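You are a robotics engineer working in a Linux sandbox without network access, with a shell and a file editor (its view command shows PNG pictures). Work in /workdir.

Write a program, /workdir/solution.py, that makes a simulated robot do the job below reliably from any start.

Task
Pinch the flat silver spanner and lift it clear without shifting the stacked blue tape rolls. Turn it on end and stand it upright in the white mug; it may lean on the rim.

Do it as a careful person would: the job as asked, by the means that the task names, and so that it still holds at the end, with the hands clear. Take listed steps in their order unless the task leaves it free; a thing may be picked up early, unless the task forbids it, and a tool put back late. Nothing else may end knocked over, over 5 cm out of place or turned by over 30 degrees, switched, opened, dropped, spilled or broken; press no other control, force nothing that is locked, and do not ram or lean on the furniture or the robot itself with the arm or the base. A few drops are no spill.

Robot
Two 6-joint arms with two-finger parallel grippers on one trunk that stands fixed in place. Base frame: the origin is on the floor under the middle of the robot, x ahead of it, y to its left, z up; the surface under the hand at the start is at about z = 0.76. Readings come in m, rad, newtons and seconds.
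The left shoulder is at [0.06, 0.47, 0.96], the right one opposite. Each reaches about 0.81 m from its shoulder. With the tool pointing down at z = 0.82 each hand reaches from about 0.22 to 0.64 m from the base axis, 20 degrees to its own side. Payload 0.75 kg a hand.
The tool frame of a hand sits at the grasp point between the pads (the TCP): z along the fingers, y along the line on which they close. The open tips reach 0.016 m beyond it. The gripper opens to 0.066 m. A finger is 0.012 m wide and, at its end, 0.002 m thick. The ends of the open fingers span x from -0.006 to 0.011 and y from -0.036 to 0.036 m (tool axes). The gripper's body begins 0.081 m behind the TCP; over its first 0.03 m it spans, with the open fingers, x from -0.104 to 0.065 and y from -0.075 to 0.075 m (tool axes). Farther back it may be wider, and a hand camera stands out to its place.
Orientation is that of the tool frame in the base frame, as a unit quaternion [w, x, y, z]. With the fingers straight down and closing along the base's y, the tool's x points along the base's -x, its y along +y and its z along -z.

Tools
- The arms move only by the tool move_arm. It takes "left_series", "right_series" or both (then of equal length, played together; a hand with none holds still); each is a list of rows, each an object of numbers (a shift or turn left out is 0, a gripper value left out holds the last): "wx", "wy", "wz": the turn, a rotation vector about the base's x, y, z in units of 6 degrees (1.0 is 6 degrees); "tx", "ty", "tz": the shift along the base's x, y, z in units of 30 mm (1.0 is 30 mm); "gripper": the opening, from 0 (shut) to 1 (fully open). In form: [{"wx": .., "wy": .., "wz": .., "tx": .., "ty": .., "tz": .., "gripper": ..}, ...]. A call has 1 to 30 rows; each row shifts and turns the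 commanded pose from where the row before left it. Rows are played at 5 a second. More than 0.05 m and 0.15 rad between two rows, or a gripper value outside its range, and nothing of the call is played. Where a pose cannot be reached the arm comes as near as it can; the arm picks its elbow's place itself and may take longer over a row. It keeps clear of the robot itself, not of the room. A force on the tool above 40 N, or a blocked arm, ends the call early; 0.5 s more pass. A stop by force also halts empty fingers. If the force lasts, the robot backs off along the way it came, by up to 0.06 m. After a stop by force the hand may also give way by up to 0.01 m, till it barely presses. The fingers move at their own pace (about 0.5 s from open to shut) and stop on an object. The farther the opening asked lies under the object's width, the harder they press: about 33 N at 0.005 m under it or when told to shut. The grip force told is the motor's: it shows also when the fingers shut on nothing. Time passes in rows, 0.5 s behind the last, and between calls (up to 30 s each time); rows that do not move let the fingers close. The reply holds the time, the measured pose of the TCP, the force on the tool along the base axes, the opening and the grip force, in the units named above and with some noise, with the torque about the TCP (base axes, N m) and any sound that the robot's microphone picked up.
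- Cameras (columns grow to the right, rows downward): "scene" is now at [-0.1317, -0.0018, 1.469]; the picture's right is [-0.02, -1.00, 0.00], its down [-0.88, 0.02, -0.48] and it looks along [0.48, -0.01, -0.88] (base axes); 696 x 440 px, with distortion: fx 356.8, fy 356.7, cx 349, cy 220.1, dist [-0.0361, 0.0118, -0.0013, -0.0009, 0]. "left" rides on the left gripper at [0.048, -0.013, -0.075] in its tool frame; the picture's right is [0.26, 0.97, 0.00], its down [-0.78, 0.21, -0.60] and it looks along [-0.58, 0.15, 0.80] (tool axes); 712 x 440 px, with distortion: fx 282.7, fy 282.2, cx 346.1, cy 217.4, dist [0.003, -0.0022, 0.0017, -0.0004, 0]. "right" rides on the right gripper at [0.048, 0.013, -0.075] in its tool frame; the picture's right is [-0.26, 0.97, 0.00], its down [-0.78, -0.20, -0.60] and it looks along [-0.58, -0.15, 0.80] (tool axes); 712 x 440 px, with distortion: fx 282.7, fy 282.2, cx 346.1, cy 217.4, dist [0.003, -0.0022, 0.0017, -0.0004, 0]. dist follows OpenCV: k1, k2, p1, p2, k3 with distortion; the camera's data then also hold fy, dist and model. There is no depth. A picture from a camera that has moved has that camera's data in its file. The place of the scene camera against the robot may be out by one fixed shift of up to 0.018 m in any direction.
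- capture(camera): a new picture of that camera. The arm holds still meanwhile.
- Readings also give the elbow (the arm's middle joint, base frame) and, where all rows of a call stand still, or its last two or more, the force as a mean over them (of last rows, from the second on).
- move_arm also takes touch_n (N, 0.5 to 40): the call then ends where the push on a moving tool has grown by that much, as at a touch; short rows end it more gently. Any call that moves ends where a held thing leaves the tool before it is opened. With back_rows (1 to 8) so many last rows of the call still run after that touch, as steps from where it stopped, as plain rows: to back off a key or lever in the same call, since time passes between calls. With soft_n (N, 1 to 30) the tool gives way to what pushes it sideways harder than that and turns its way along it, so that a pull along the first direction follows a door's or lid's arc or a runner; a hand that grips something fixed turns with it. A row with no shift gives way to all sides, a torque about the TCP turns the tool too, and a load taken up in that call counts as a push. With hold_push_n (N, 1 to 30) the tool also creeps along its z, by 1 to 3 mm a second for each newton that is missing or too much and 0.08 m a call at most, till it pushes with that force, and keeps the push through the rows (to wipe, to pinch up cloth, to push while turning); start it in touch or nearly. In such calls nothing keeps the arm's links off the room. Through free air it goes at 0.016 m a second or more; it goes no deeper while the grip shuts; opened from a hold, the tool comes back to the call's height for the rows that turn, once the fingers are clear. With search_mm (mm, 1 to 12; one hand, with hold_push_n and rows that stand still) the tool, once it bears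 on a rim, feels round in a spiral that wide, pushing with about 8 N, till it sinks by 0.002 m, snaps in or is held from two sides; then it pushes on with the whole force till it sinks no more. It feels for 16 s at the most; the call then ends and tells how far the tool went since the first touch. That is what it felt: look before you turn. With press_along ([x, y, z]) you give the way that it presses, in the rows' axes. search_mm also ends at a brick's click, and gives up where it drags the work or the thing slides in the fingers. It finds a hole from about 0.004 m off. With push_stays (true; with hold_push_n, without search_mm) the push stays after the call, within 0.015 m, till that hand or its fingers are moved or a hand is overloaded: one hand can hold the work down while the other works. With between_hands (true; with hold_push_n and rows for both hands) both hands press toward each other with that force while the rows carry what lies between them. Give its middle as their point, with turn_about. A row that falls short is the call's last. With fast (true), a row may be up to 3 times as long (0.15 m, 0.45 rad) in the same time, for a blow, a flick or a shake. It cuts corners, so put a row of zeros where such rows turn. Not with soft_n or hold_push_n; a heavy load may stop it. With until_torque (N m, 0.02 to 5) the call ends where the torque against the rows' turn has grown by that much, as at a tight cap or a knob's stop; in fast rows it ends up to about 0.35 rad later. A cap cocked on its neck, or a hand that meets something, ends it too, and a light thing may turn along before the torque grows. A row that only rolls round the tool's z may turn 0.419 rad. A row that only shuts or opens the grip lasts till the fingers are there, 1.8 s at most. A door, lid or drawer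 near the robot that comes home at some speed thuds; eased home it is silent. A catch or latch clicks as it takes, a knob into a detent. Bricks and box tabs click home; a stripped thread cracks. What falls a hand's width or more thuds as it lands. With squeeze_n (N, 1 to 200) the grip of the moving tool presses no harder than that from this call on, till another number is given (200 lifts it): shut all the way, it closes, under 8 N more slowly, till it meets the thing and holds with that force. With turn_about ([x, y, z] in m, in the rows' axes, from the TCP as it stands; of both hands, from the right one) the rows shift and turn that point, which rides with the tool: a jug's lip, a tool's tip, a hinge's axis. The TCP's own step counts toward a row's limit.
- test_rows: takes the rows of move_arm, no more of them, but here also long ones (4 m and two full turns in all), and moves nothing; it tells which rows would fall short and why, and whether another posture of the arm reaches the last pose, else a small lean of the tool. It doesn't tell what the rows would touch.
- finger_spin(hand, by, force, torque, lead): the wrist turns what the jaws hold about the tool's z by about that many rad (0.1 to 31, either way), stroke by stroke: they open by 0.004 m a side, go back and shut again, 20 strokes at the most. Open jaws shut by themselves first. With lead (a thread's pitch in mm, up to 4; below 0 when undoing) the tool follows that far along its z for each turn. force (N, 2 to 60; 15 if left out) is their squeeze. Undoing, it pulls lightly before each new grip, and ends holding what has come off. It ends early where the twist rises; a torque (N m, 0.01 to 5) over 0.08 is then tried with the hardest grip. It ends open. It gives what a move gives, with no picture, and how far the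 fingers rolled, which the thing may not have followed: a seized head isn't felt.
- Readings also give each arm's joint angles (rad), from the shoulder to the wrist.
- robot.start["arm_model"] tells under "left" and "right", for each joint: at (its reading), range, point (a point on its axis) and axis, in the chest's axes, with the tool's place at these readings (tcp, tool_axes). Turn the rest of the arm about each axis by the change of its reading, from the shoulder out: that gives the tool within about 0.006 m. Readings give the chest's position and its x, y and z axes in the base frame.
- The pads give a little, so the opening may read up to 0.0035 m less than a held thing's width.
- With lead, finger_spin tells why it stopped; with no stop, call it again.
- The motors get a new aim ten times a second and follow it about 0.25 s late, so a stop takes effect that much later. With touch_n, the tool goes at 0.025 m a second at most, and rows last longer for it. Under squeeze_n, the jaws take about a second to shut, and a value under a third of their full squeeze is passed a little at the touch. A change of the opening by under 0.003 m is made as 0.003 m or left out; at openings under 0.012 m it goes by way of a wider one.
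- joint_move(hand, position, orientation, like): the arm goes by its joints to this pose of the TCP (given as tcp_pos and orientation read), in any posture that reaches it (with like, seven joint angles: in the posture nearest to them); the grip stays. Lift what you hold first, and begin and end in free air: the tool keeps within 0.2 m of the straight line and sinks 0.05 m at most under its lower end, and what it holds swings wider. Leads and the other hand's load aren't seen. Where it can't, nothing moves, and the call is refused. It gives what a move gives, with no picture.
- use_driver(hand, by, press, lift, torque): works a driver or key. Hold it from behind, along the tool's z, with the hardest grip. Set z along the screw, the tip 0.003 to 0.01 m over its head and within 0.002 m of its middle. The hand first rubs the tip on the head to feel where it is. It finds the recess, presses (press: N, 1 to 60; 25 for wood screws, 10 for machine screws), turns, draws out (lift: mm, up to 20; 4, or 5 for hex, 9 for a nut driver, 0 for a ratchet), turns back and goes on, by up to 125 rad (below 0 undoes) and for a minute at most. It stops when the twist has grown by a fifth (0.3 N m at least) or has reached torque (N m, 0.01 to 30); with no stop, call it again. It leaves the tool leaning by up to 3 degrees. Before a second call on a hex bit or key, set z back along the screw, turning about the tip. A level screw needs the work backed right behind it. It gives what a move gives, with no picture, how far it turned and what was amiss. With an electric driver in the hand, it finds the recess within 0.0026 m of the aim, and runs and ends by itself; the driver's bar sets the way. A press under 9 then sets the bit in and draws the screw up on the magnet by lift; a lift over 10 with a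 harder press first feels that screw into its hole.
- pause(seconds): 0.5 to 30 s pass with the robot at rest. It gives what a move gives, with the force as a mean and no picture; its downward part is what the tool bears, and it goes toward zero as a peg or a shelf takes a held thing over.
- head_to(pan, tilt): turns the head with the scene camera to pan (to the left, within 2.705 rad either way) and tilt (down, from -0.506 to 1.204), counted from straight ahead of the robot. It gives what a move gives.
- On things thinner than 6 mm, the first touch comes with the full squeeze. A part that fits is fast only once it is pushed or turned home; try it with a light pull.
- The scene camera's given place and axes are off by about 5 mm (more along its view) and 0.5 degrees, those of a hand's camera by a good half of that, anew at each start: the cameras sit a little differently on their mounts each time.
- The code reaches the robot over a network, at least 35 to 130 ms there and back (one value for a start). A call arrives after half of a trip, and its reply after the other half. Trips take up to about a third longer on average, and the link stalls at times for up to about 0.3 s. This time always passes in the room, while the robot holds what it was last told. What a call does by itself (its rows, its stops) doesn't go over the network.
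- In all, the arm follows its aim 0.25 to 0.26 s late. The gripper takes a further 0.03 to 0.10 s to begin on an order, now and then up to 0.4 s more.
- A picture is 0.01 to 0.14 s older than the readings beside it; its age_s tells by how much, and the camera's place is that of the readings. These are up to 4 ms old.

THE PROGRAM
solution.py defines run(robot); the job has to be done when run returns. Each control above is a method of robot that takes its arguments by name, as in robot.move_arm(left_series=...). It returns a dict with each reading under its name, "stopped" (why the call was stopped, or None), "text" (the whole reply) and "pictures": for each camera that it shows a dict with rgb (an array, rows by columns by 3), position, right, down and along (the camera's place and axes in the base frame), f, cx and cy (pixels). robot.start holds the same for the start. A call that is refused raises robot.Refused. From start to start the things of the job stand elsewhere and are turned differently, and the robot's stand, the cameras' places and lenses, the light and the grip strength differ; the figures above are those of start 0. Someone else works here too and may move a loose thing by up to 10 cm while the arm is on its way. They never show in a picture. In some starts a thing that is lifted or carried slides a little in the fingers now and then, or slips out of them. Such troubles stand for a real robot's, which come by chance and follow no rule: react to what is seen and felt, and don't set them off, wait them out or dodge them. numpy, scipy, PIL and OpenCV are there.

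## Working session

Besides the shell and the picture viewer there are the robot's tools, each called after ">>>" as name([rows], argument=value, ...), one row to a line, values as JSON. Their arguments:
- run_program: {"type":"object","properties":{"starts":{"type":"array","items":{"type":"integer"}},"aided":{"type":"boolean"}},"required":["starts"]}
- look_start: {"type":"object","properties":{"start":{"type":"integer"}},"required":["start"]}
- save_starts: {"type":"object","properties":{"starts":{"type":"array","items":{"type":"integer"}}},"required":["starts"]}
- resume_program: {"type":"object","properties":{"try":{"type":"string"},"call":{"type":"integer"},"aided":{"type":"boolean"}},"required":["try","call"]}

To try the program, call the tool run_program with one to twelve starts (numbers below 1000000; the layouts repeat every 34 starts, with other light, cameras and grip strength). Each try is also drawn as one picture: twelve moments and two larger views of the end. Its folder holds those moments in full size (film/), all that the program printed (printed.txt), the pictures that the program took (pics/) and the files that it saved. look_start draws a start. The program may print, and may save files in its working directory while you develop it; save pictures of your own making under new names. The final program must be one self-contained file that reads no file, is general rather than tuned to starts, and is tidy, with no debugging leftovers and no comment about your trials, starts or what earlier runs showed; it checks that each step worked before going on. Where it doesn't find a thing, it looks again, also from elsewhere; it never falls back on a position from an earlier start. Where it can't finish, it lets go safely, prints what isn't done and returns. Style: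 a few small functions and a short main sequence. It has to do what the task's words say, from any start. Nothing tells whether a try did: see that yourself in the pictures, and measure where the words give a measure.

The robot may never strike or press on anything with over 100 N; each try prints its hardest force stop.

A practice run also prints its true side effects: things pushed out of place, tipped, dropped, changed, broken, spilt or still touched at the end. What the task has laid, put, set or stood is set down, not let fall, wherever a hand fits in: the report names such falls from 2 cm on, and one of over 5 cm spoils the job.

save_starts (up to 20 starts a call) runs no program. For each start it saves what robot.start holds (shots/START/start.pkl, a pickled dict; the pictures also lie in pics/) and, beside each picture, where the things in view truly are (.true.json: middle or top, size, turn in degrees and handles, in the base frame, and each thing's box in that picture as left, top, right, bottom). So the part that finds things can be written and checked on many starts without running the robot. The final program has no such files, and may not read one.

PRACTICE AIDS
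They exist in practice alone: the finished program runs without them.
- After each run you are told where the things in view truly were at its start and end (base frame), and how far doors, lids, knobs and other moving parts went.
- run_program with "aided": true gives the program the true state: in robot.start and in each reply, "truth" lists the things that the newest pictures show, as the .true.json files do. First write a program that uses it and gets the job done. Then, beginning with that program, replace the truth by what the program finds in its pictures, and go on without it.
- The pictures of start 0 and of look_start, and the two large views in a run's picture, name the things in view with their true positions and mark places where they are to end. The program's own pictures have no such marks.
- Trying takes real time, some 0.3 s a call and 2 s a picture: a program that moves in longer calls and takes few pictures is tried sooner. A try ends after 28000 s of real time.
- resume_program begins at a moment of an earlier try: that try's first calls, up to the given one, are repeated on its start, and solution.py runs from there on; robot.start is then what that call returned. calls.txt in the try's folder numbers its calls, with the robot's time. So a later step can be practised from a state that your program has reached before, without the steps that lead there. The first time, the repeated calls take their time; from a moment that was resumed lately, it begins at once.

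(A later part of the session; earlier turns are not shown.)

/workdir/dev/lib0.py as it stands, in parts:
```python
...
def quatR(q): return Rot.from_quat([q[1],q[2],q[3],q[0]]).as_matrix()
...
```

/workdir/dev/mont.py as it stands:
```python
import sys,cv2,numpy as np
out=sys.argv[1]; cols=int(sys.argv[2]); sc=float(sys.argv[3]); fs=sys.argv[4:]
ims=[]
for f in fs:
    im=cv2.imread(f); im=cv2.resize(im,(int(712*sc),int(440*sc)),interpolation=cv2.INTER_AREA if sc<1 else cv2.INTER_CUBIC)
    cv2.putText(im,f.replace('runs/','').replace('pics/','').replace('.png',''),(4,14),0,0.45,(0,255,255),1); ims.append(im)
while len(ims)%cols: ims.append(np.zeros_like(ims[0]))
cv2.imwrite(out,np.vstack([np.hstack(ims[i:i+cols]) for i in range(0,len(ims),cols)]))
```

```bash
cd /workdir; cat > dev/inh.py <<'E'
import sys; exec(open('dev/lib0.py').read())
np.set_printoptions(precision=1,suppress=True)
for d in sys.argv[1:]:
    last={}; print(d)
    for tag,r in pickle.load(open(d+'/log.pkl','rb')):
        last={**last,**r}
        if 'scene' in r['pictures'] and tag and 'left_tcp_pos' in last:
            t=[t for t in r['truth'] if 'spanner' in t['name']]
            if not t: continue
            t=t[0]; R=quatR(last['left_orientation']); p=np.array(last['left_tcp_pos'])
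            print(f"  {tag:6s} t{last['time']:5.1f} w{last['left_grip_width']*1000:5.1f} F{last['left_grasp_force']:5.1f} in-hand",(np.array(t['centre'])-p)@R*1000,t['yaw'],t['tilt'],'toolpitch',round(np.degrees(np.arccos(-R[2,2]))))
E
python3 dev/inh.py runs/011_start{1,3,4} | grep -v -E "right|above|start |mid|open|touch" | head -48;  P=runs/011_start3/pics; Q=runs/011_start1/pics; python3 dev/mont.py m0.png 4 0.55 $(ls $P/*left.png | tail -n +5 | head -8)  $(ls $Q/*left.png | tail -n +5 | head -8)
```

```text
runs/011_start1
  low    t 10.3 w 40.0 F  0.1 in-hand [ 4.4 -1.6 -3.3] -90.0 2 toolpitch 0
  shut   t 12.1 w 10.5 F 32.2 in-hand [ 4.3  1.7 -4.5] -87.0 0 toolpitch 0
  lift   t 14.8 w 10.5 F 33.2 in-hand [ 4.2  0.5 -5.3] -87.0 1 toolpitch 0
  lift2  t 16.3 w 10.5 F 32.5 in-hand [ 4.2  0.3 -7. ] -88.0 1 toolpitch 0
  over   t 22.2 w 10.2 F 33.3 in-hand [ -0.4 -17.2  -0.5] 160.0 75 toolpitch 77
  over2  t 24.2 w 10.2 F 32.5 in-hand [  0.  -17.8  -0. ] 170.0 81 toolpitch 82
  over3  t 26.0 w 10.2 F 32.9 in-hand [ -0.7 -18.3  -0.4] 168.0 81 toolpitch 82
  back   t 31.8 w  9.6 F 33.2 in-hand [-2.2 -0.6 -9.4] -87.0 1 toolpitch 2
  down   t 35.3 w  8.1 F 33.1 in-hand [ -1.5   1.4 -16.2] -86.0 3 toolpitch 0
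  shut   t 45.1 w  0.0 F 25.7 in-hand [-49.7   3.7  54.4] -89.0 1 toolpitch 1
  lift   t 47.4 w  0.0 F 25.0 in-hand [-52.3  10.2 195.1] -89.0 1 toolpitch 1
runs/011_start3
  low    t 11.3 w 40.0 F  0.0 in-hand [-12.9  -1.5   2.8] -90.0 2 toolpitch 0
  shut   t 13.2 w 11.7 F 32.9 in-hand [-13.   -2.3   2. ] -86.0 2 toolpitch 0
  lift   t 16.2 w 11.7 F 32.9 in-hand [-14.   -3.5  -1.2] -87.0 7 toolpitch 0
  lift2  t 17.9 w 11.2 F 32.5 in-hand [-14.4  -4.7  -1.1] -88.0 11 toolpitch 0
  over   t 23.6 w 11.0 F 33.0 in-hand [-18.8   7.   -8.1] -162.0 86 toolpitch 79
  over2  t 25.7 w 11.0 F 33.2 in-hand [-18.7   4.5  -7.7] -135.0 89 toolpitch 81
  over3  t 27.6 w 11.0 F 32.8 in-hand [-20.1   2.8  -8.2] -134.0 89 toolpitch 82
  back   t 33.9 w 10.8 F 32.8 in-hand [-11.6  -1.6  -0.3] -87.0 21 toolpitch 2
  down   t 38.9 w 10.8 F 33.0 in-hand [-8.6  0.6  0.4] -86.0 20 toolpitch 0
  shut   t 49.1 w  0.0 F 25.6 in-hand [-58.4  -2.2  60.6] -86.0 1 toolpitch 1
  lift   t 51.6 w  0.0 F 25.5 in-hand [-59.3   2.1 203.3] -86.0 1 toolpitch 1
runs/011_start4/workdir/dev/inh.py:11: RuntimeWarning: invalid value encountered in arccos
  print(f"  {tag:6s} t{last['time']:5.1f} w{last['left_grip_width']*1000:5.1f} F{last['left_grasp_force']:5.1f} in-hand",(np.array(t['centre'])-p)@R*1000,t['yaw'],t['tilt'],'toolpitch',round(np.degrees(np.arccos(-R[2,2]))))
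Traceback (most recent call last):
  File "/workdir/dev/inh.py", line 11, in <module>
    print(f"  {tag:6s} t{last['time']:5.1f} w{last['left_grip_width']*1000:5.1f} F{last['left_grasp_force']:5.1f} in-hand",(np.array(t['centre'])-p)@R*1000,t['yaw'],t['tilt'],'toolpitch',round(np.degrees(np.arccos(-R[2,2]))))
                                                                                                                                                                                           ~~~~~^^^^^^^^^^^^^^^^^^^^^^^^^^^^^^^^
ValueError: cannot convert float NaN to integer
```

View /workdir/m0.png

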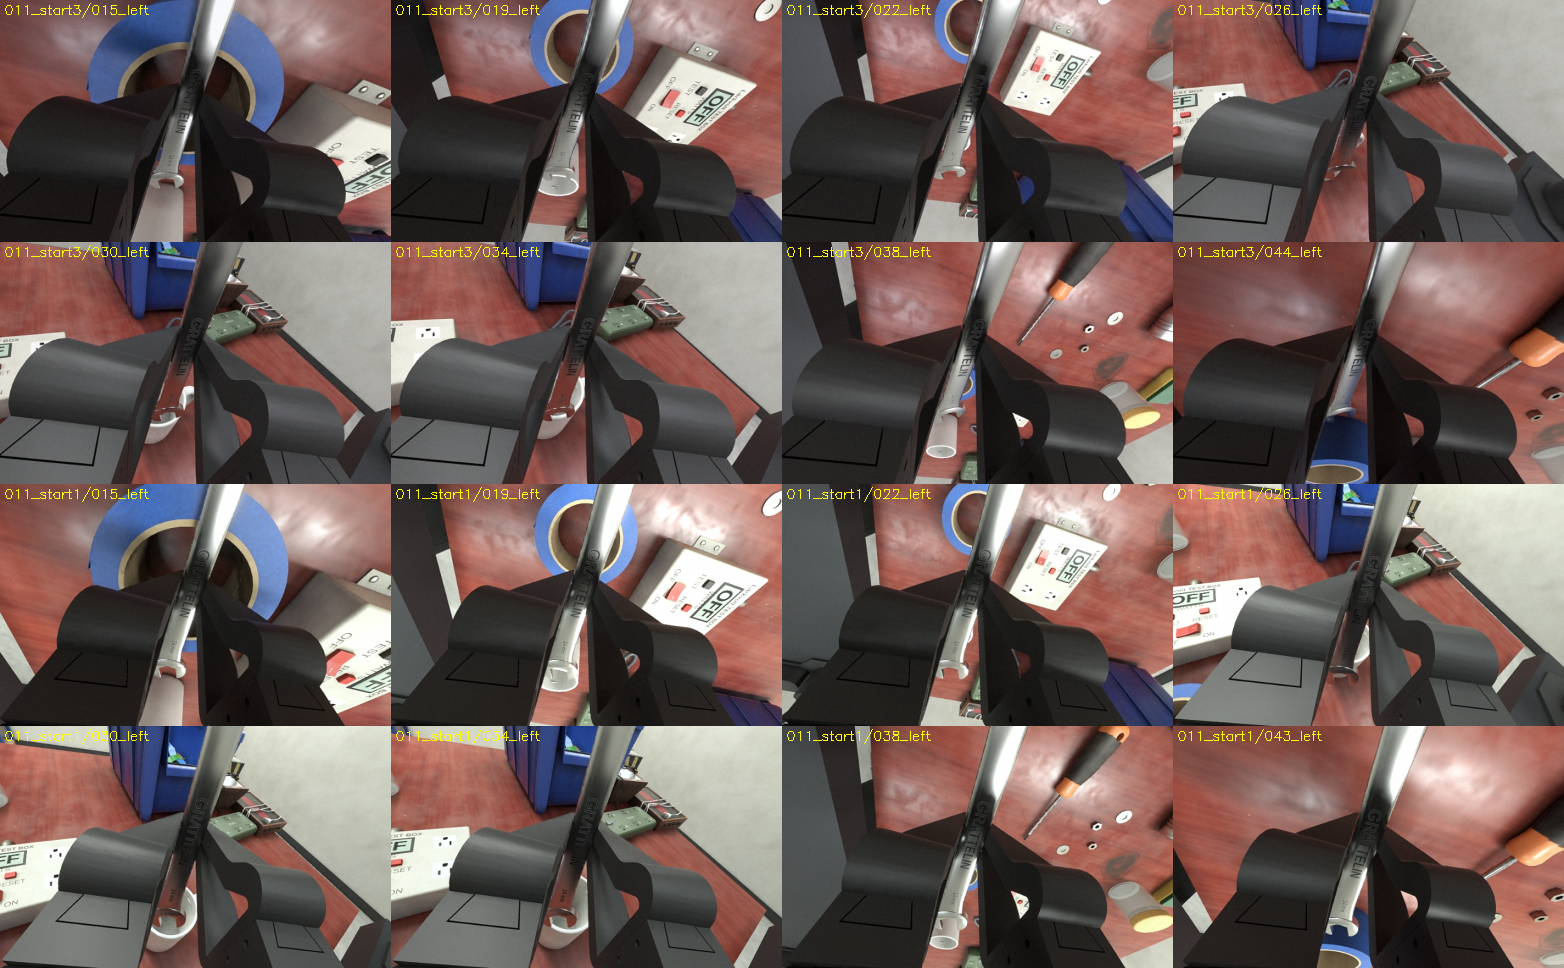

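```bash
cd /workdir; ls; ls dev runs; cat dev/lib0.py dev/vis0.py dev/kin.py
```

```text
camerr.py
dev
m0.png
m1.png
pics
runs
shots
solution.py
start0
tab.py
dev:
e2.py
e3.py
e4.py
inh.py
kin.py
lib0.py
mont.py
t1.py
t2.py
vis0.py

runs:
003_start1
004_start1
005_start1
006_start1
007_start1
008_start1
009_start1
010_start1
011_start1
011_start2
011_start3
011_start4
import numpy as np, pickle
from scipy.spatial.transform import Rotation as Rot
np.set_printoptions(precision=4,suppress=True,linewidth=200)
def quatR(q): return Rot.from_quat([q[1],q[2],q[3],q[0]]).as_matrix()
def Rquat(R):
    q=Rot.from_matrix(R).as_quat(); return [float(q[3]),float(q[0]),float(q[1]),float(q[2])]
def unit(v): v=np.array(v,float); return v/np.linalg.norm(v)
def frame(z,x):
    z=unit(z); x=unit(np.array(x,float)-z*np.dot(x,z)); return np.c_[x,np.cross(z,x),z]
class Bot:
    def __init__(s,robot):
        s.r=robot; s.last=robot.start; s.log=[]
    def pose(s,h): return np.array(s.last[h+'_tcp_pos']),quatR(s.last[h+'_orientation'])
    def keep(s,r,tag=''):
        s.last={**s.last,**r}; s.log.append((tag,r)); return r
    def show(s,h,tag=''):
        l=s.last
        print(tag,h,l['time'],l[h+'_tcp_pos'],'J',l[h+'_joint angles'],'F',l[h+'_wrist_force'],'w',l[h+'_grip_width'],l[h+'_grasp_force'],l['stopped'],list(l.get('pictures',{})))
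    def rel(s,h,d=(0,0,0),w=(0,0,0),g=None,step=0.03,wstep=0.12,still=0,**kw):
        d=np.array(d,float);w=np.array(w,float)
        n=int(max(1,np.ceil(np.linalg.norm(d)/step),np.ceil(np.linalg.norm(w)/wstep)))
        row=dict(zip(['tx','ty','tz','wx','wy','wz'],map(float,np.r_[d/n/0.03,w/n/np.radians(6)])))
        if g is not None: row['gripper']=g
        rows=[row]*n+[{'tx':0.0}]*still
        for i in range(0,len(rows),30):
            r=s.keep(s.r.move_arm(**{h+'_series':rows[i:i+30]},**kw))
            if r['stopped']: print('STOP',r['stopped']); break
        return r
    def to(s,h,p,R=None,**kw):
        p0,R0=s.pose(h)
        w=np.zeros(3) if R is None else Rot.from_matrix(R@R0.T).as_rotvec()
        return s.rel(h,np.array(p)-p0,w,**kw)
    def cap(s,c,tag=''):
        r=s.r.capture(camera=c); s.keep(r,tag); return r
    def truth(s,name):
        return [t for t in s.last.get('truth',[]) if name in t['name'] and 'centre' in t]
    def save(s): pickle.dump(s.log,open('log.pkl','wb'))
DOWN=np.array([0,0,-1.0])
SH={'left':np.array([.06,.47,.96]),'right':np.array([.06,-.47,.96])}
def rotm(w): return Rot.from_rotvec(w).as_matrix()
def split(h,p,R):
    ax=np.cross(DOWN,R[:,2]); s=np.linalg.norm(ax); tilt=ax*np.arctan2(s,-R[2,2])/max(s,1e-9)
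    x=rotm(-tilt)@R[:,0]; d=p-0.2*R[:,2]-SH[h]; nat=np.arctan2(d[1],d[0])+np.pi
    return np.r_[p,tilt,nat+(np.arctan2(x[1],x[0])-nat+np.pi)%(2*np.pi)-np.pi]
def join(v): return v[:3],rotm(v[3:6])@frame(DOWN,[np.cos(v[6]),np.sin(v[6]),0])
def goto(s,h,p,R=None,tol=0.003,step=0.03,g=None,tries=5,**kw):
    p=np.array(p,float)
    if R is None: R=s.pose(h)[1]
    for it in range(tries):
        a=split(h,*s.pose(h)); b=split(h,p,R); d=b-a
        dist=np.linalg.norm(d[:3]); ang=np.linalg.norm(d[3:6])+abs(d[6])
        if it and dist<tol and ang<tol*8: break
        n=int(np.ceil(max(dist/step,ang/0.12)))
        W=[join(a+d*k/n) for k in range(n+1)]
        rows=[dict(zip(['tx','ty','tz','wx','wy','wz'],map(float,np.r_[(q[0]-o[0])/.03,Rot.from_matrix(q[1]@o[1].T).as_rotvec()/np.radians(6)]))) for o,q in zip(W,W[1:])]
        if g is not None: rows[0]['gripper']=g
        for i in range(0,n,30):
            r=s.keep(s.r.move_arm(**{h+'_series':rows[i:i+30]},**kw))
            extra=[l for l in r['text'].split('\n') if not l.startswith(('time','left','right','chest','head'))]
            if extra: print('  TXT',extra)
            if r['stopped']: print('STOP',r['stopped']); return r
    print('  goto',h,'it',it,'err',(s.pose(h)[0]-p)*1000,np.degrees(Rot.from_matrix(s.pose(h)[1]@R.T).as_rotvec()).round(1))
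    return r
Bot.go=goto
def rows_of(W):
    return [dict(zip(['tx','ty','tz','wx','wy','wz'],map(float,np.r_[(q[0]-o[0])/.03,Rot.from_matrix(q[1]@o[1].T).as_rotvec()/np.radians(6)]))) for o,q in zip(W,W[1:])]
def swing(s,h,k,p,R,seed=None,g=None):
    q0=np.array(s.last[h+'_joint angles'])[k.J]; q1,e=k.ik(p,R,q0 if seed is None else seed)
    print('  swing',np.degrees(q0).round(),np.degrees(q1).round(),e)
    for n in range(2,200):
        W=[k.fk(q0+(q1-q0)*i/n) for i in range(n+1)]; rows=rows_of(W)
        A=np.array([list(r.values()) for r in rows])
        if np.linalg.norm(A[:,:3],axis=1).max()<1 and np.linalg.norm(A[:,3:],axis=1).max()<1.1: break
    if g is not None: rows[0]['gripper']=g
    for i in range(0,n,30):
        r=s.keep(s.r.move_arm(**{h+'_series':rows[i:i+30]}))
        extra=[l for l in r['text'].split('\n') if not l.startswith(('time','left','right','chest','head'))]
        if extra: print('  TXT',extra)
        if r['stopped']: print('STOP',r['stopped']); return r
    print('   ->',np.degrees(np.array(s.last[h+'_joint angles'])[k.J]).round())
Bot.swing=swing
import cv2, numpy as np
from scipy.spatial.transform import Rotation as Rot
from scipy.ndimage import map_coordinates
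from scipy.optimize import least_squares
class View:
    def __init__(s,p):
        s.p=p; s.rgb=p['rgb'].astype(np.float32)
        s.c=np.array(p['position'],float); R=np.c_[p['right'],p['down'],p['along']]
        s.R=Rot.from_matrix(R).as_matrix()
    def project(s,X):
        p=s.p; Y=(X-s.c)@s.R
        z=np.maximum(Y[...,2],1e-3); x=Y[...,0]/z; y=Y[...,1]/z
        k1,k2,p1,p2,k3=p['dist']; r=np.minimum(x*x+y*y,3.0); g=1+r*(k1+r*(k2+r*k3))
        return np.stack([p['cx']+p['f']*(x*g+2*p1*x*y+p2*(r+2*x*x)),p['cy']+p['fy']*(y*g+p1*(r+2*y*y)+2*p2*x*y)],-1)
    def top(s,img,c,half,z,res,R=np.eye(3)):
        a=np.arange(-half,half+res/2,res)
        X=np.array([c[0],c[1],z])+a[None,:,None]*R[:,0]+a[:,None,None]*R[:,1]
        u=s.project(X).astype(np.float32)
        return cv2.remap(img,u[...,0],u[...,1],cv2.INTER_LINEAR)
def blueness(rgb):
    return (rgb[...,2]-rgb[...,0])/(rgb.sum(-1)/3+20)
def circle(r,z,n,sign):
    a=np.linspace(0,2*np.pi,n,endpoint=False); N=np.c_[np.cos(a),np.sin(a),0*a]
    return N*r+[0,0,z],N*sign
def fit(v,img,P,N,t,R,reach=(12,6,3,2),st=0.03,sr=0.1,scale=1):
    t0,R0=t.copy(),R.copy(); x=np.zeros(6)
    img=cv2.GaussianBlur(img,(0,0),0.8)
    def place(x,Q): return Q@(Rot.from_rotvec(x[3:]).as_matrix()@R0).T+t0+x[:3]
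    for k in reach:
        u=v.project(place(x,P)); n=v.project(place(x,P+1e-4*N))-u; n/=np.linalg.norm(n,axis=1)[:,None]
        o=np.arange(-k-1,k+1.01,0.25); S=u[:,None]+o[None,:,None]*n[:,None]
        val=map_coordinates(img,[S[...,1],S[...,0]],order=1,cval=np.nan)
        g=np.nan_to_num(val[:,:-8]-val[:,8:]); i=g.argmax(1); w=g.max(1); d=o[4:-4][i]
        ok=w>0.4*np.percentile(w,70); e=u+d[:,None]*n
        f=lambda x:np.r_[((v.project(place(x,P[ok]))-e[ok])*n[ok]).sum(1),x[:3]/st,x[3:]/sr]
        s=least_squares(f,x,loss='cauchy',f_scale=max(1,k/4),x_scale=[.01]*3+[.1]*3); x=s.x
    r=s.fun[:-6]
    return t0+x[:3],Rot.from_rotvec(x[3:]).as_matrix()@R0,(abs(r)<1).sum()/len(P),np.median(abs(r))
from scipy.optimize import least_squares
class Kin:
    def __init__(s,start,h):
        m=start['arm_model'][h]; s.m={k:np.array(v) for k,v in m.items()}; s.chest=np.array(start['chest position'])
        s.J=[0,1,3,4,5,6]; s.lo,s.hi=s.m['range'][s.J].T; s.sh=s.m['point'][1]+s.chest
    def fk(s,q):
        m=s.m; p=m['tcp'].copy(); R=Rot.from_matrix(m['tool_axes'].T).as_matrix()
        Ts=Rot.from_rotvec(m['axis'][s.J]*(q-m['at'][s.J])[:,None]).as_matrix()
        for T,c in zip(Ts[::-1],m['point'][s.J][::-1]): p=T@(p-c)+c; R=T@R
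        return p+s.chest,R
    def ik(s,p,R,q0):
        def f(q):
            a,B=s.fk(q); return np.r_[a-p,0.2*Rot.from_matrix(B@R.T).as_rotvec()]
        r=least_squares(f,np.clip(q0,s.lo+.01,s.hi-.01),bounds=(s.lo,s.hi),max_nfev=40)
        return r.x,np.linalg.norm(r.fun)
```

```bash
cd /workdir; cat dev/e4.py; cat dev/e3.py; cat dev/mont.py; cat dev/inh.py; cat shots/0/pics/000_scene.true.json | head -80
```

```text
def ring(b,h,guess):
    v=View(b.cap(h,'ring')['pictures'][h]); A=circle(0.056,0,90,1);B=circle(0.041,0,90,-1)
    top=v.top(np.clip(blueness(v.rgb),0,.5),guess,0.12,guess[2],0.002); a=np.arange(-32,33)*.002; r=np.hypot(*np.meshgrid(a,a))
    K=((r>.042)&(r<.055))/((r>.042)&(r<.055)).sum()-(r<.04)/(r<.04).sum()
    sc=cv2.filter2D(top,-1,K.astype(np.float32))[35:-35,35:-35]; i,j=np.unravel_index(sc.argmax(),sc.shape); guess=np.array(guess)+[(j-25)*.002,(i-25)*.002,0]
    t,R,q,e=fit(v,blueness(v.rgb),np.r_[A[0],B[0]],np.r_[A[1],B[1]],np.array(guess),np.eye(3),reach=(10,5,3,2),sr=0.02)
    R=rotm(np.cross([0,0,1],R[:,2]))
    print('ring',t,np.degrees(Rot.from_matrix(R).as_rotvec()),round(q,2),round(e,2)); return t,R
def tr(b,tag):
    b.cap('scene',tag); print('TR',tag,b.last['time'],b.last['left_grip_width'],b.pose('left')[0],[[t.get(k) for k in('centre','yaw','tilt')] for t in b.truth('spanner')],[t['centre'] for t in b.truth('mug')],[(t['centre'],t['yaw']) for t in b.truth('tape') if t['centre'][2]>.79])
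def tip(b):
    t=b.truth('spanner')[0]; y,e=np.radians([t['yaw'],t['tilt']]); return np.array(t['centre'])+.092*np.array([np.cos(y)*np.cos(e),np.sin(y)*np.cos(e),-np.sin(e)])

def run(robot):
    b=Bot(robot); k=Kin(robot.start,'left')
    r=b.keep(robot.head_to(pan=0.0,tilt=0.85))
    tr(b,'start')
    sp=np.array(b.truth('spanner')[0]['centre'])
    R=frame((0,0,-1),(0,1,0))
    b.go('right',(0.25,-0.40,1.08),tol=.03); tr(b,'right')
    b.go('left',sp+[0,0,0.09],R,g=.6,tol=.01); tr(b,'above')
    sp=np.array(b.truth('spanner')[0]['centre'])
    t,E=ring(b,'left',sp)
    b.go('left',t+[0,0,0.04],R); t,E=ring(b,'left',t); tr(b,'mid')
    b.go('left',t+[0,0,0.006],R,step=0.01,tol=.002); t,E=ring(b,'left',t); tr(b,'low')
    b.rel('left',g=0,still=3); b.show('left','shut'); b.cap('left','shut'); tr(b,'shut')
    b.go('left',b.pose('left')[0]+(0,0,0.10),R,step=0.02,tol=.02); b.cap('left','lift'); tr(b,'lift')
    b.go('left',b.pose('left')[0]+(0,0,0.10),R,step=0.03,tol=.03); b.cap('left','lift2');tr(b,'lift2')
    mug=lambda: np.array(b.truth('mug')[0]['centre'])+[0,.018,-.04]
    m=mug()
    dd=m-k.sh; az=np.arctan2(dd[1],dd[0])+np.radians(25); f=np.array([np.cos(az),np.sin(az),0])
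    R2=frame(f+DOWN*.15,-DOWN)
    p=m+[0,0,0.088+0.05+.1]-f*.06
    b.swing('left',k,p,R2,seed=np.array([1,.5,1.2,-1.5,.6,-1.5])); b.cap('left','over'); tr(b,'over')
    b.go('left',p+f*.03,R2); b.cap('left','over'); tr(b,'over2')
    b.go('left',p+f*.03-[0,0,.03],R2); b.cap('left','over'); tr(b,'over3')
    if b.last['left_grip_width']<.003: b.save(); return
    q=np.array([sp[0]-.02,sp[1]+.19,.76])
    b.swing('left',k,q+[0,0,.2],R,seed=np.array([.5,.4,1.4,0,1,-1])); b.cap('left','back'); tr(b,'back')
    b.go('left',q+[0,0,.04],R); b.cap('left','down'); tr(b,'down')
    if b.last['left_grip_width']<.003: b.save(); return
    r=b.rel('left',(0,0,-.04),step=.004,touch_n=4); b.show('left','touch'); tr(b,'touch')
    b.rel('left',g=.6,still=3); tr(b,'open')
    z=b.pose('left')[0][2]
    b.go('left',b.pose('left')[0]+[0,0,.03],R); b.go('left',b.pose('left')[0]+[0,.05,0],R); b.cap('left','regrip')
    r=b.rel('left',(0,0,-.05),step=.004,touch_n=4); b.show('left','touch'); tr(b,'touch')
    b.rel('left',g=0,still=3); b.show('left','shut'); b.cap('left','shut'); tr(b,'shut')
    b.go('left',b.pose('left')[0]+(0,0,0.15),R,step=0.02,tol=.02); b.cap('left','lift'); tr(b,'lift')
    b.save()
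def ring(b,h,guess):
    v=View(b.cap(h,'ring')['pictures'][h]); A=circle(0.056,0,90,1);B=circle(0.041,0,90,-1)
    top=v.top(np.clip(blueness(v.rgb),0,.5),guess,0.12,guess[2],0.002); a=np.arange(-32,33)*.002; r=np.hypot(*np.meshgrid(a,a))
    K=((r>.042)&(r<.055))/((r>.042)&(r<.055)).sum()-(r<.04)/(r<.04).sum()
    sc=cv2.filter2D(top,-1,K.astype(np.float32))[35:-35,35:-35]; i,j=np.unravel_index(sc.argmax(),sc.shape); guess=np.array(guess)+[(j-25)*.002,(i-25)*.002,0]
    t,R,q,e=fit(v,blueness(v.rgb),np.r_[A[0],B[0]],np.r_[A[1],B[1]],np.array(guess),np.eye(3),reach=(10,5,3,2),sr=0.02)
    R=rotm(np.cross([0,0,1],R[:,2]))
    print('ring',t,np.degrees(Rot.from_matrix(R).as_rotvec()),round(q,2),round(e,2)); return t,R
def tr(b,tag):
    b.cap('scene',tag); print('TR',tag,b.last['time'],b.last['left_grip_width'],b.pose('left')[0],[[t.get(k) for k in('centre','yaw','tilt','foot_top_z')] for t in b.truth('spanner')],[t['centre'] for t in b.truth('mug')],[(t['centre'],t['yaw']) for t in b.truth('tape') if t['centre'][2]>.79])
def tip(b):
    t=b.truth('spanner')[0]; y,e=np.radians([t['yaw'],t['tilt']]); return np.array(t['centre'])+.092*np.array([np.cos(y)*np.cos(e),np.sin(y)*np.cos(e),-np.sin(e)])
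def run(robot):
    b=Bot(robot); k=Kin(robot.start,'left')
    r=b.keep(robot.head_to(pan=0.0,tilt=0.85))
    tr(b,'start')
    sp=np.array(b.truth('spanner')[0]['centre'])
    al=np.radians(28); R=frame((0,-np.sin(al),-np.cos(al)),(0,1,0))
    b.go('right',(0.25,-0.40,1.08),tol=.03)
    b.swing('left',k,sp+[0,0.08,0]-R[:,2]*0.12,R); b.show('left','above'); tr(b,'above')
    sp=np.array(b.truth('spanner')[0]['centre'])
    t,E=ring(b,'left',sp)
    off=np.array([0,0.081,0.003])
    b.go('left',t+E@off-R[:,2]*0.04,R); t,E=ring(b,'left',t)
    b.go('left',t+E@off-R[:,2]*0.002,R,step=0.01,tol=.002); b.show('left','low'); t,E=ring(b,'left',t); tr(b,'low')
    b.rel('left',g=0,still=3); b.show('left','shut'); b.cap('left','shut'); tr(b,'shut')
    b.go('left',b.pose('left')[0]+(0,0,0.10),R,step=0.02,tol=.02); b.show('left','lift'); b.cap('left','lift'); tr(b,'lift')
    b.go('left',b.pose('left')[0]+(0,0,0.12),R,step=0.03,tol=.03); b.cap('left','lift2');tr(b,'lift2')
    mug=lambda: np.array([t['top'] for t in b.last['truth'] if t['name']=='mug' and 'top' in t][0])
    m=mug()
    dd=m-k.sh; az=np.arctan2(dd[1],dd[0])+np.radians(25); f=np.array([np.cos(az),np.sin(az),0]); l=np.radians(18)
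    up=-f*np.sin(l)+np.array([0,0,np.cos(l)]); pit=al-l
    R=frame(f*np.cos(pit)+DOWN*np.sin(pit),up)
    p=m+[0,0,0.088+0.05]+up*.172
    b.swing('left',k,p,R,seed=np.array([1,.5,1.2,-1.5,.6,-1.5])); b.go('left',p,R); b.show('left','over'); b.cap('left','over'); tr(b,'over')
    if b.last['left_grip_width']<.003: b.save(); return
    print('tip err',tip(b)-(p-up*.172),'az',np.degrees(az))
    b.go('left',p-R[:,1]*0.025,R); b.cap('left','side'); tr(b,'side')
    b.go('left',b.pose('left')[0]+mug()+[0,0,.1]-tip(b),R); b.cap('left','near'); tr(b,'near')
    if b.last['left_grip_width']<.003: b.save(); return
    b.go('left',b.pose('left')[0]+mug()+f*.005+[0,0,.04]-tip(b),R,step=.01); b.cap('left','in'); tr(b,'in')
    b.go('left',b.pose('left')[0]+mug()+f*.005+[0,0,.002]-tip(b),R,step=.01); b.cap('left','floor'); tr(b,'floor'); b.show('left')
    for i in range(3):
        b.rel('left',(0,0,-.004)); b.show('left','press'); tr(b,'press')
    b.rel('left',g=1,still=3); b.cap('left','open'); tr(b,'open')
    b.go('left',b.pose('left')[0]-f*.06+[0,0,.06],R,tol=.02); b.cap('left','back'); tr(b,'back')
    b.save()
import sys,cv2,numpy as np
out=sys.argv[1]; cols=int(sys.argv[2]); sc=float(sys.argv[3]); fs=sys.argv[4:]
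ims=[]
for f in fs:
    im=cv2.imread(f); im=cv2.resize(im,(int(712*sc),int(440*sc)),interpolation=cv2.INTER_AREA if sc<1 else cv2.INTER_CUBIC)
    cv2.putText(im,f.replace('runs/','').replace('pics/','').replace('.png',''),(4,14),0,0.45,(0,255,255),1); ims.append(im)
while len(ims)%cols: ims.append(np.zeros_like(ims[0]))
cv2.imwrite(out,np.vstack([np.hstack(ims[i:i+cols]) for i in range(0,len(ims),cols)]))
import sys; exec(open('dev/lib0.py').read())
np.set_printoptions(precision=1,suppress=True)
for d in sys.argv[1:]:
    last={}; print(d)
    for tag,r in pickle.load(open(d+'/log.pkl','rb')):
        last={**last,**r}
        if 'scene' in r['pictures'] and tag and 'left_tcp_pos' in last:
            t=[t for t in r['truth'] if 'spanner' in t['name']]
            if not t: continue
            t=t[0]; R=quatR(last['left_orientation']); p=np.array(last['left_tcp_pos'])
            print(f"  {tag:6s} t{last['time']:5.1f} w{last['left_grip_width']*1000:5.1f} F{last['left_grasp_force']:5.1f} in-hand",(np.array(t['centre'])-p)@R*1000,t['yaw'],t['tilt'],'toolpitch',round(np.degrees(np.arccos(-R[2,2]))))
{"time_s": 0.0, "things": [{"name": "14 mm spanner", "centre": [0.43, 0.12, 0.812], "size": [0.184, 0.032, 0.01], "yaw": -90.0, "tilt": 2, "foot_top_z": [0.807, 0.818], "handles": [[0.429, 0.119, 0.812]], "box": [257, 137, 336, 150]}, {"name": "mug", "centre": [0.45, -0.118, 0.807], "size": [0.116, 0.078, 0.095], "yaw": -90.0, "tilt": 0, "foot_top_z": [0.76, 0.855], "handles": [[0.45, -0.172, 0.815]], "box": [372, 110, 422, 160]}, {"name": "masking tape", "centre": [0.43, 0.12, 0.797], "size": [0.112, 0.112, 0.025], "yaw": -90.0, "tilt": 0, "foot_top_z": [0.785, 0.81], "box": [273, 126, 321, 170]}, {"name": "masking tape", "centre": [0.43, 0.12, 0.772], "size": [0.112, 0.112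, 0.025], "yaw": -90.0, "tilt": 0, "foot_top_z": [0.76, 0.785], "box": [276, 139, 322, 177]}, {"name": "front test outlet", "centre": [0.567, 0.033, 0.801], "moves": "slides", "axis": [0.0, 0.0, -1.0], "now": -0.0, "shut_open": [0.0, 0.0], "box": [328, 98, 339, 106]}, {"name": "test box switch", "centre": [0.559, 0.1, 0.812], "handles": [[0.559, 0.092, 0.816]], "moves": "turns", "axis": [1.0, 0.0, 0.0], "pivot": [0.559, 0.1, 0.811], "now": -12.0, "shut_open": [-12.0, 12.0]}, {"name": "power strip cord", "centre": [0.618, -0.18, 0.772], "corners": [[0.69, -0.265, 0.793], [0.611, -0.085, 0.767], [0.541, -0.104, 0.764], [0.629, -0.29, 0.776]], "top_z": 0.793, "box": [376, 70, 451, 114]}, {"name": "twist tie", "centre": [0.628, -0.187, 0.776], "corners": [[0.651, -0.173, 0.788], [0.649, -0.172, 0.791], [0.607, -0.205, 0.769], [0.607, -0.205, 0.769]], "top_z": 0.791}, {"name": "red reset button", "centre": [0.59, 0.083, 0.812], "handles": [[0.59, 0.083, 0.814]], "moves": "slides", "axis": [0.0, 0.0, -1.0], "now": -0.0, "shut_open": [0.0, 0.002]}, {"name": "black test button", "centre": [0.59, 0.122, 0.812], "handles": [[0.59, 0.122, 0.814]], "moves": "slides", "axis": [0.0, 0.0, -1.0], "now": -0.0, "shut_open": [0.0, 0.002]}, {"name": "rear test outlet", "centre": [0.621, 0.033, 0.801], "moves": "slides", "axis": [0.0, 0.0, -1.0], "now": -0.0, "shut_open": [0.0, 0.0], "box": [328, 83, 338, 90]}, {"name": "power strip switch", "centre": [0.634, -0.332, 0.8], "handles": [[0.635, -0.338, 0.804]], "moves": "turns", "axis": [0.99, 0.14, 0.0], "pivot": [0.634, -0.333, 0.799], "now": -12.0, "shut_open": [-12.0, 12.0]}, {"name": "number 4 strip outlet", "centre": [0.61, -0.368, 0.789], "moves": "slides", "axis": [0.0, 0.0, -1.0], "now": -0.0, "shut_open": [0.0, 0.0], "box": [478, 86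, 491, 95]}]}
```

View /workdir/start0/pics/000_scene.png

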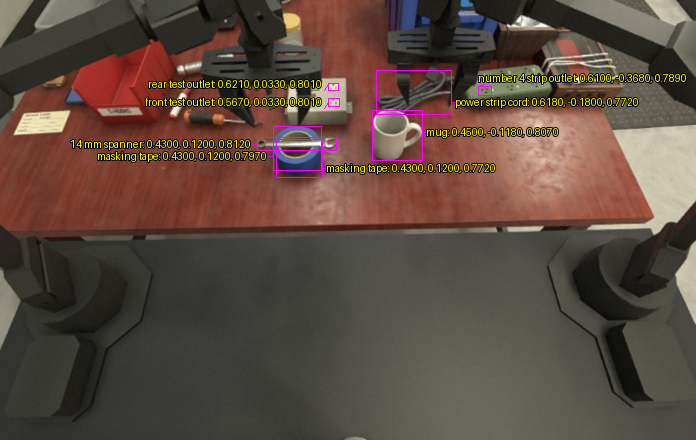

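```bash
cd /workdir; ls runs/011_start1/pics | grep png | tr '\n' ' '; ls runs/011_start1; python3 dev/mont.py m0.png 3 0.7 $(ls runs/011_start1/pics/*left.png | head -15)
```

```text
000_left.png 000_right.png 000_scene.png 002_scene.png 004_scene.png 006_scene.png 007_left.png 009_left.png 010_scene.png 012_left.png 013_scene.png 015_left.png 016_scene.png 019_left.png 020_scene.png 022_left.png 023_scene.png 026_left.png 027_scene.png 030_left.png 031_scene.png 034_left.png 035_scene.png 038_left.png 039_scene.png 043_left.png 044_scene.png 046_scene.png 048_scene.png 053_left.png 055_scene.png 057_left.png 058_scene.png 060_left.png 061_scene.png calls.txt
film
film.png
log.pkl
pics
printed.txt
solution.py
```

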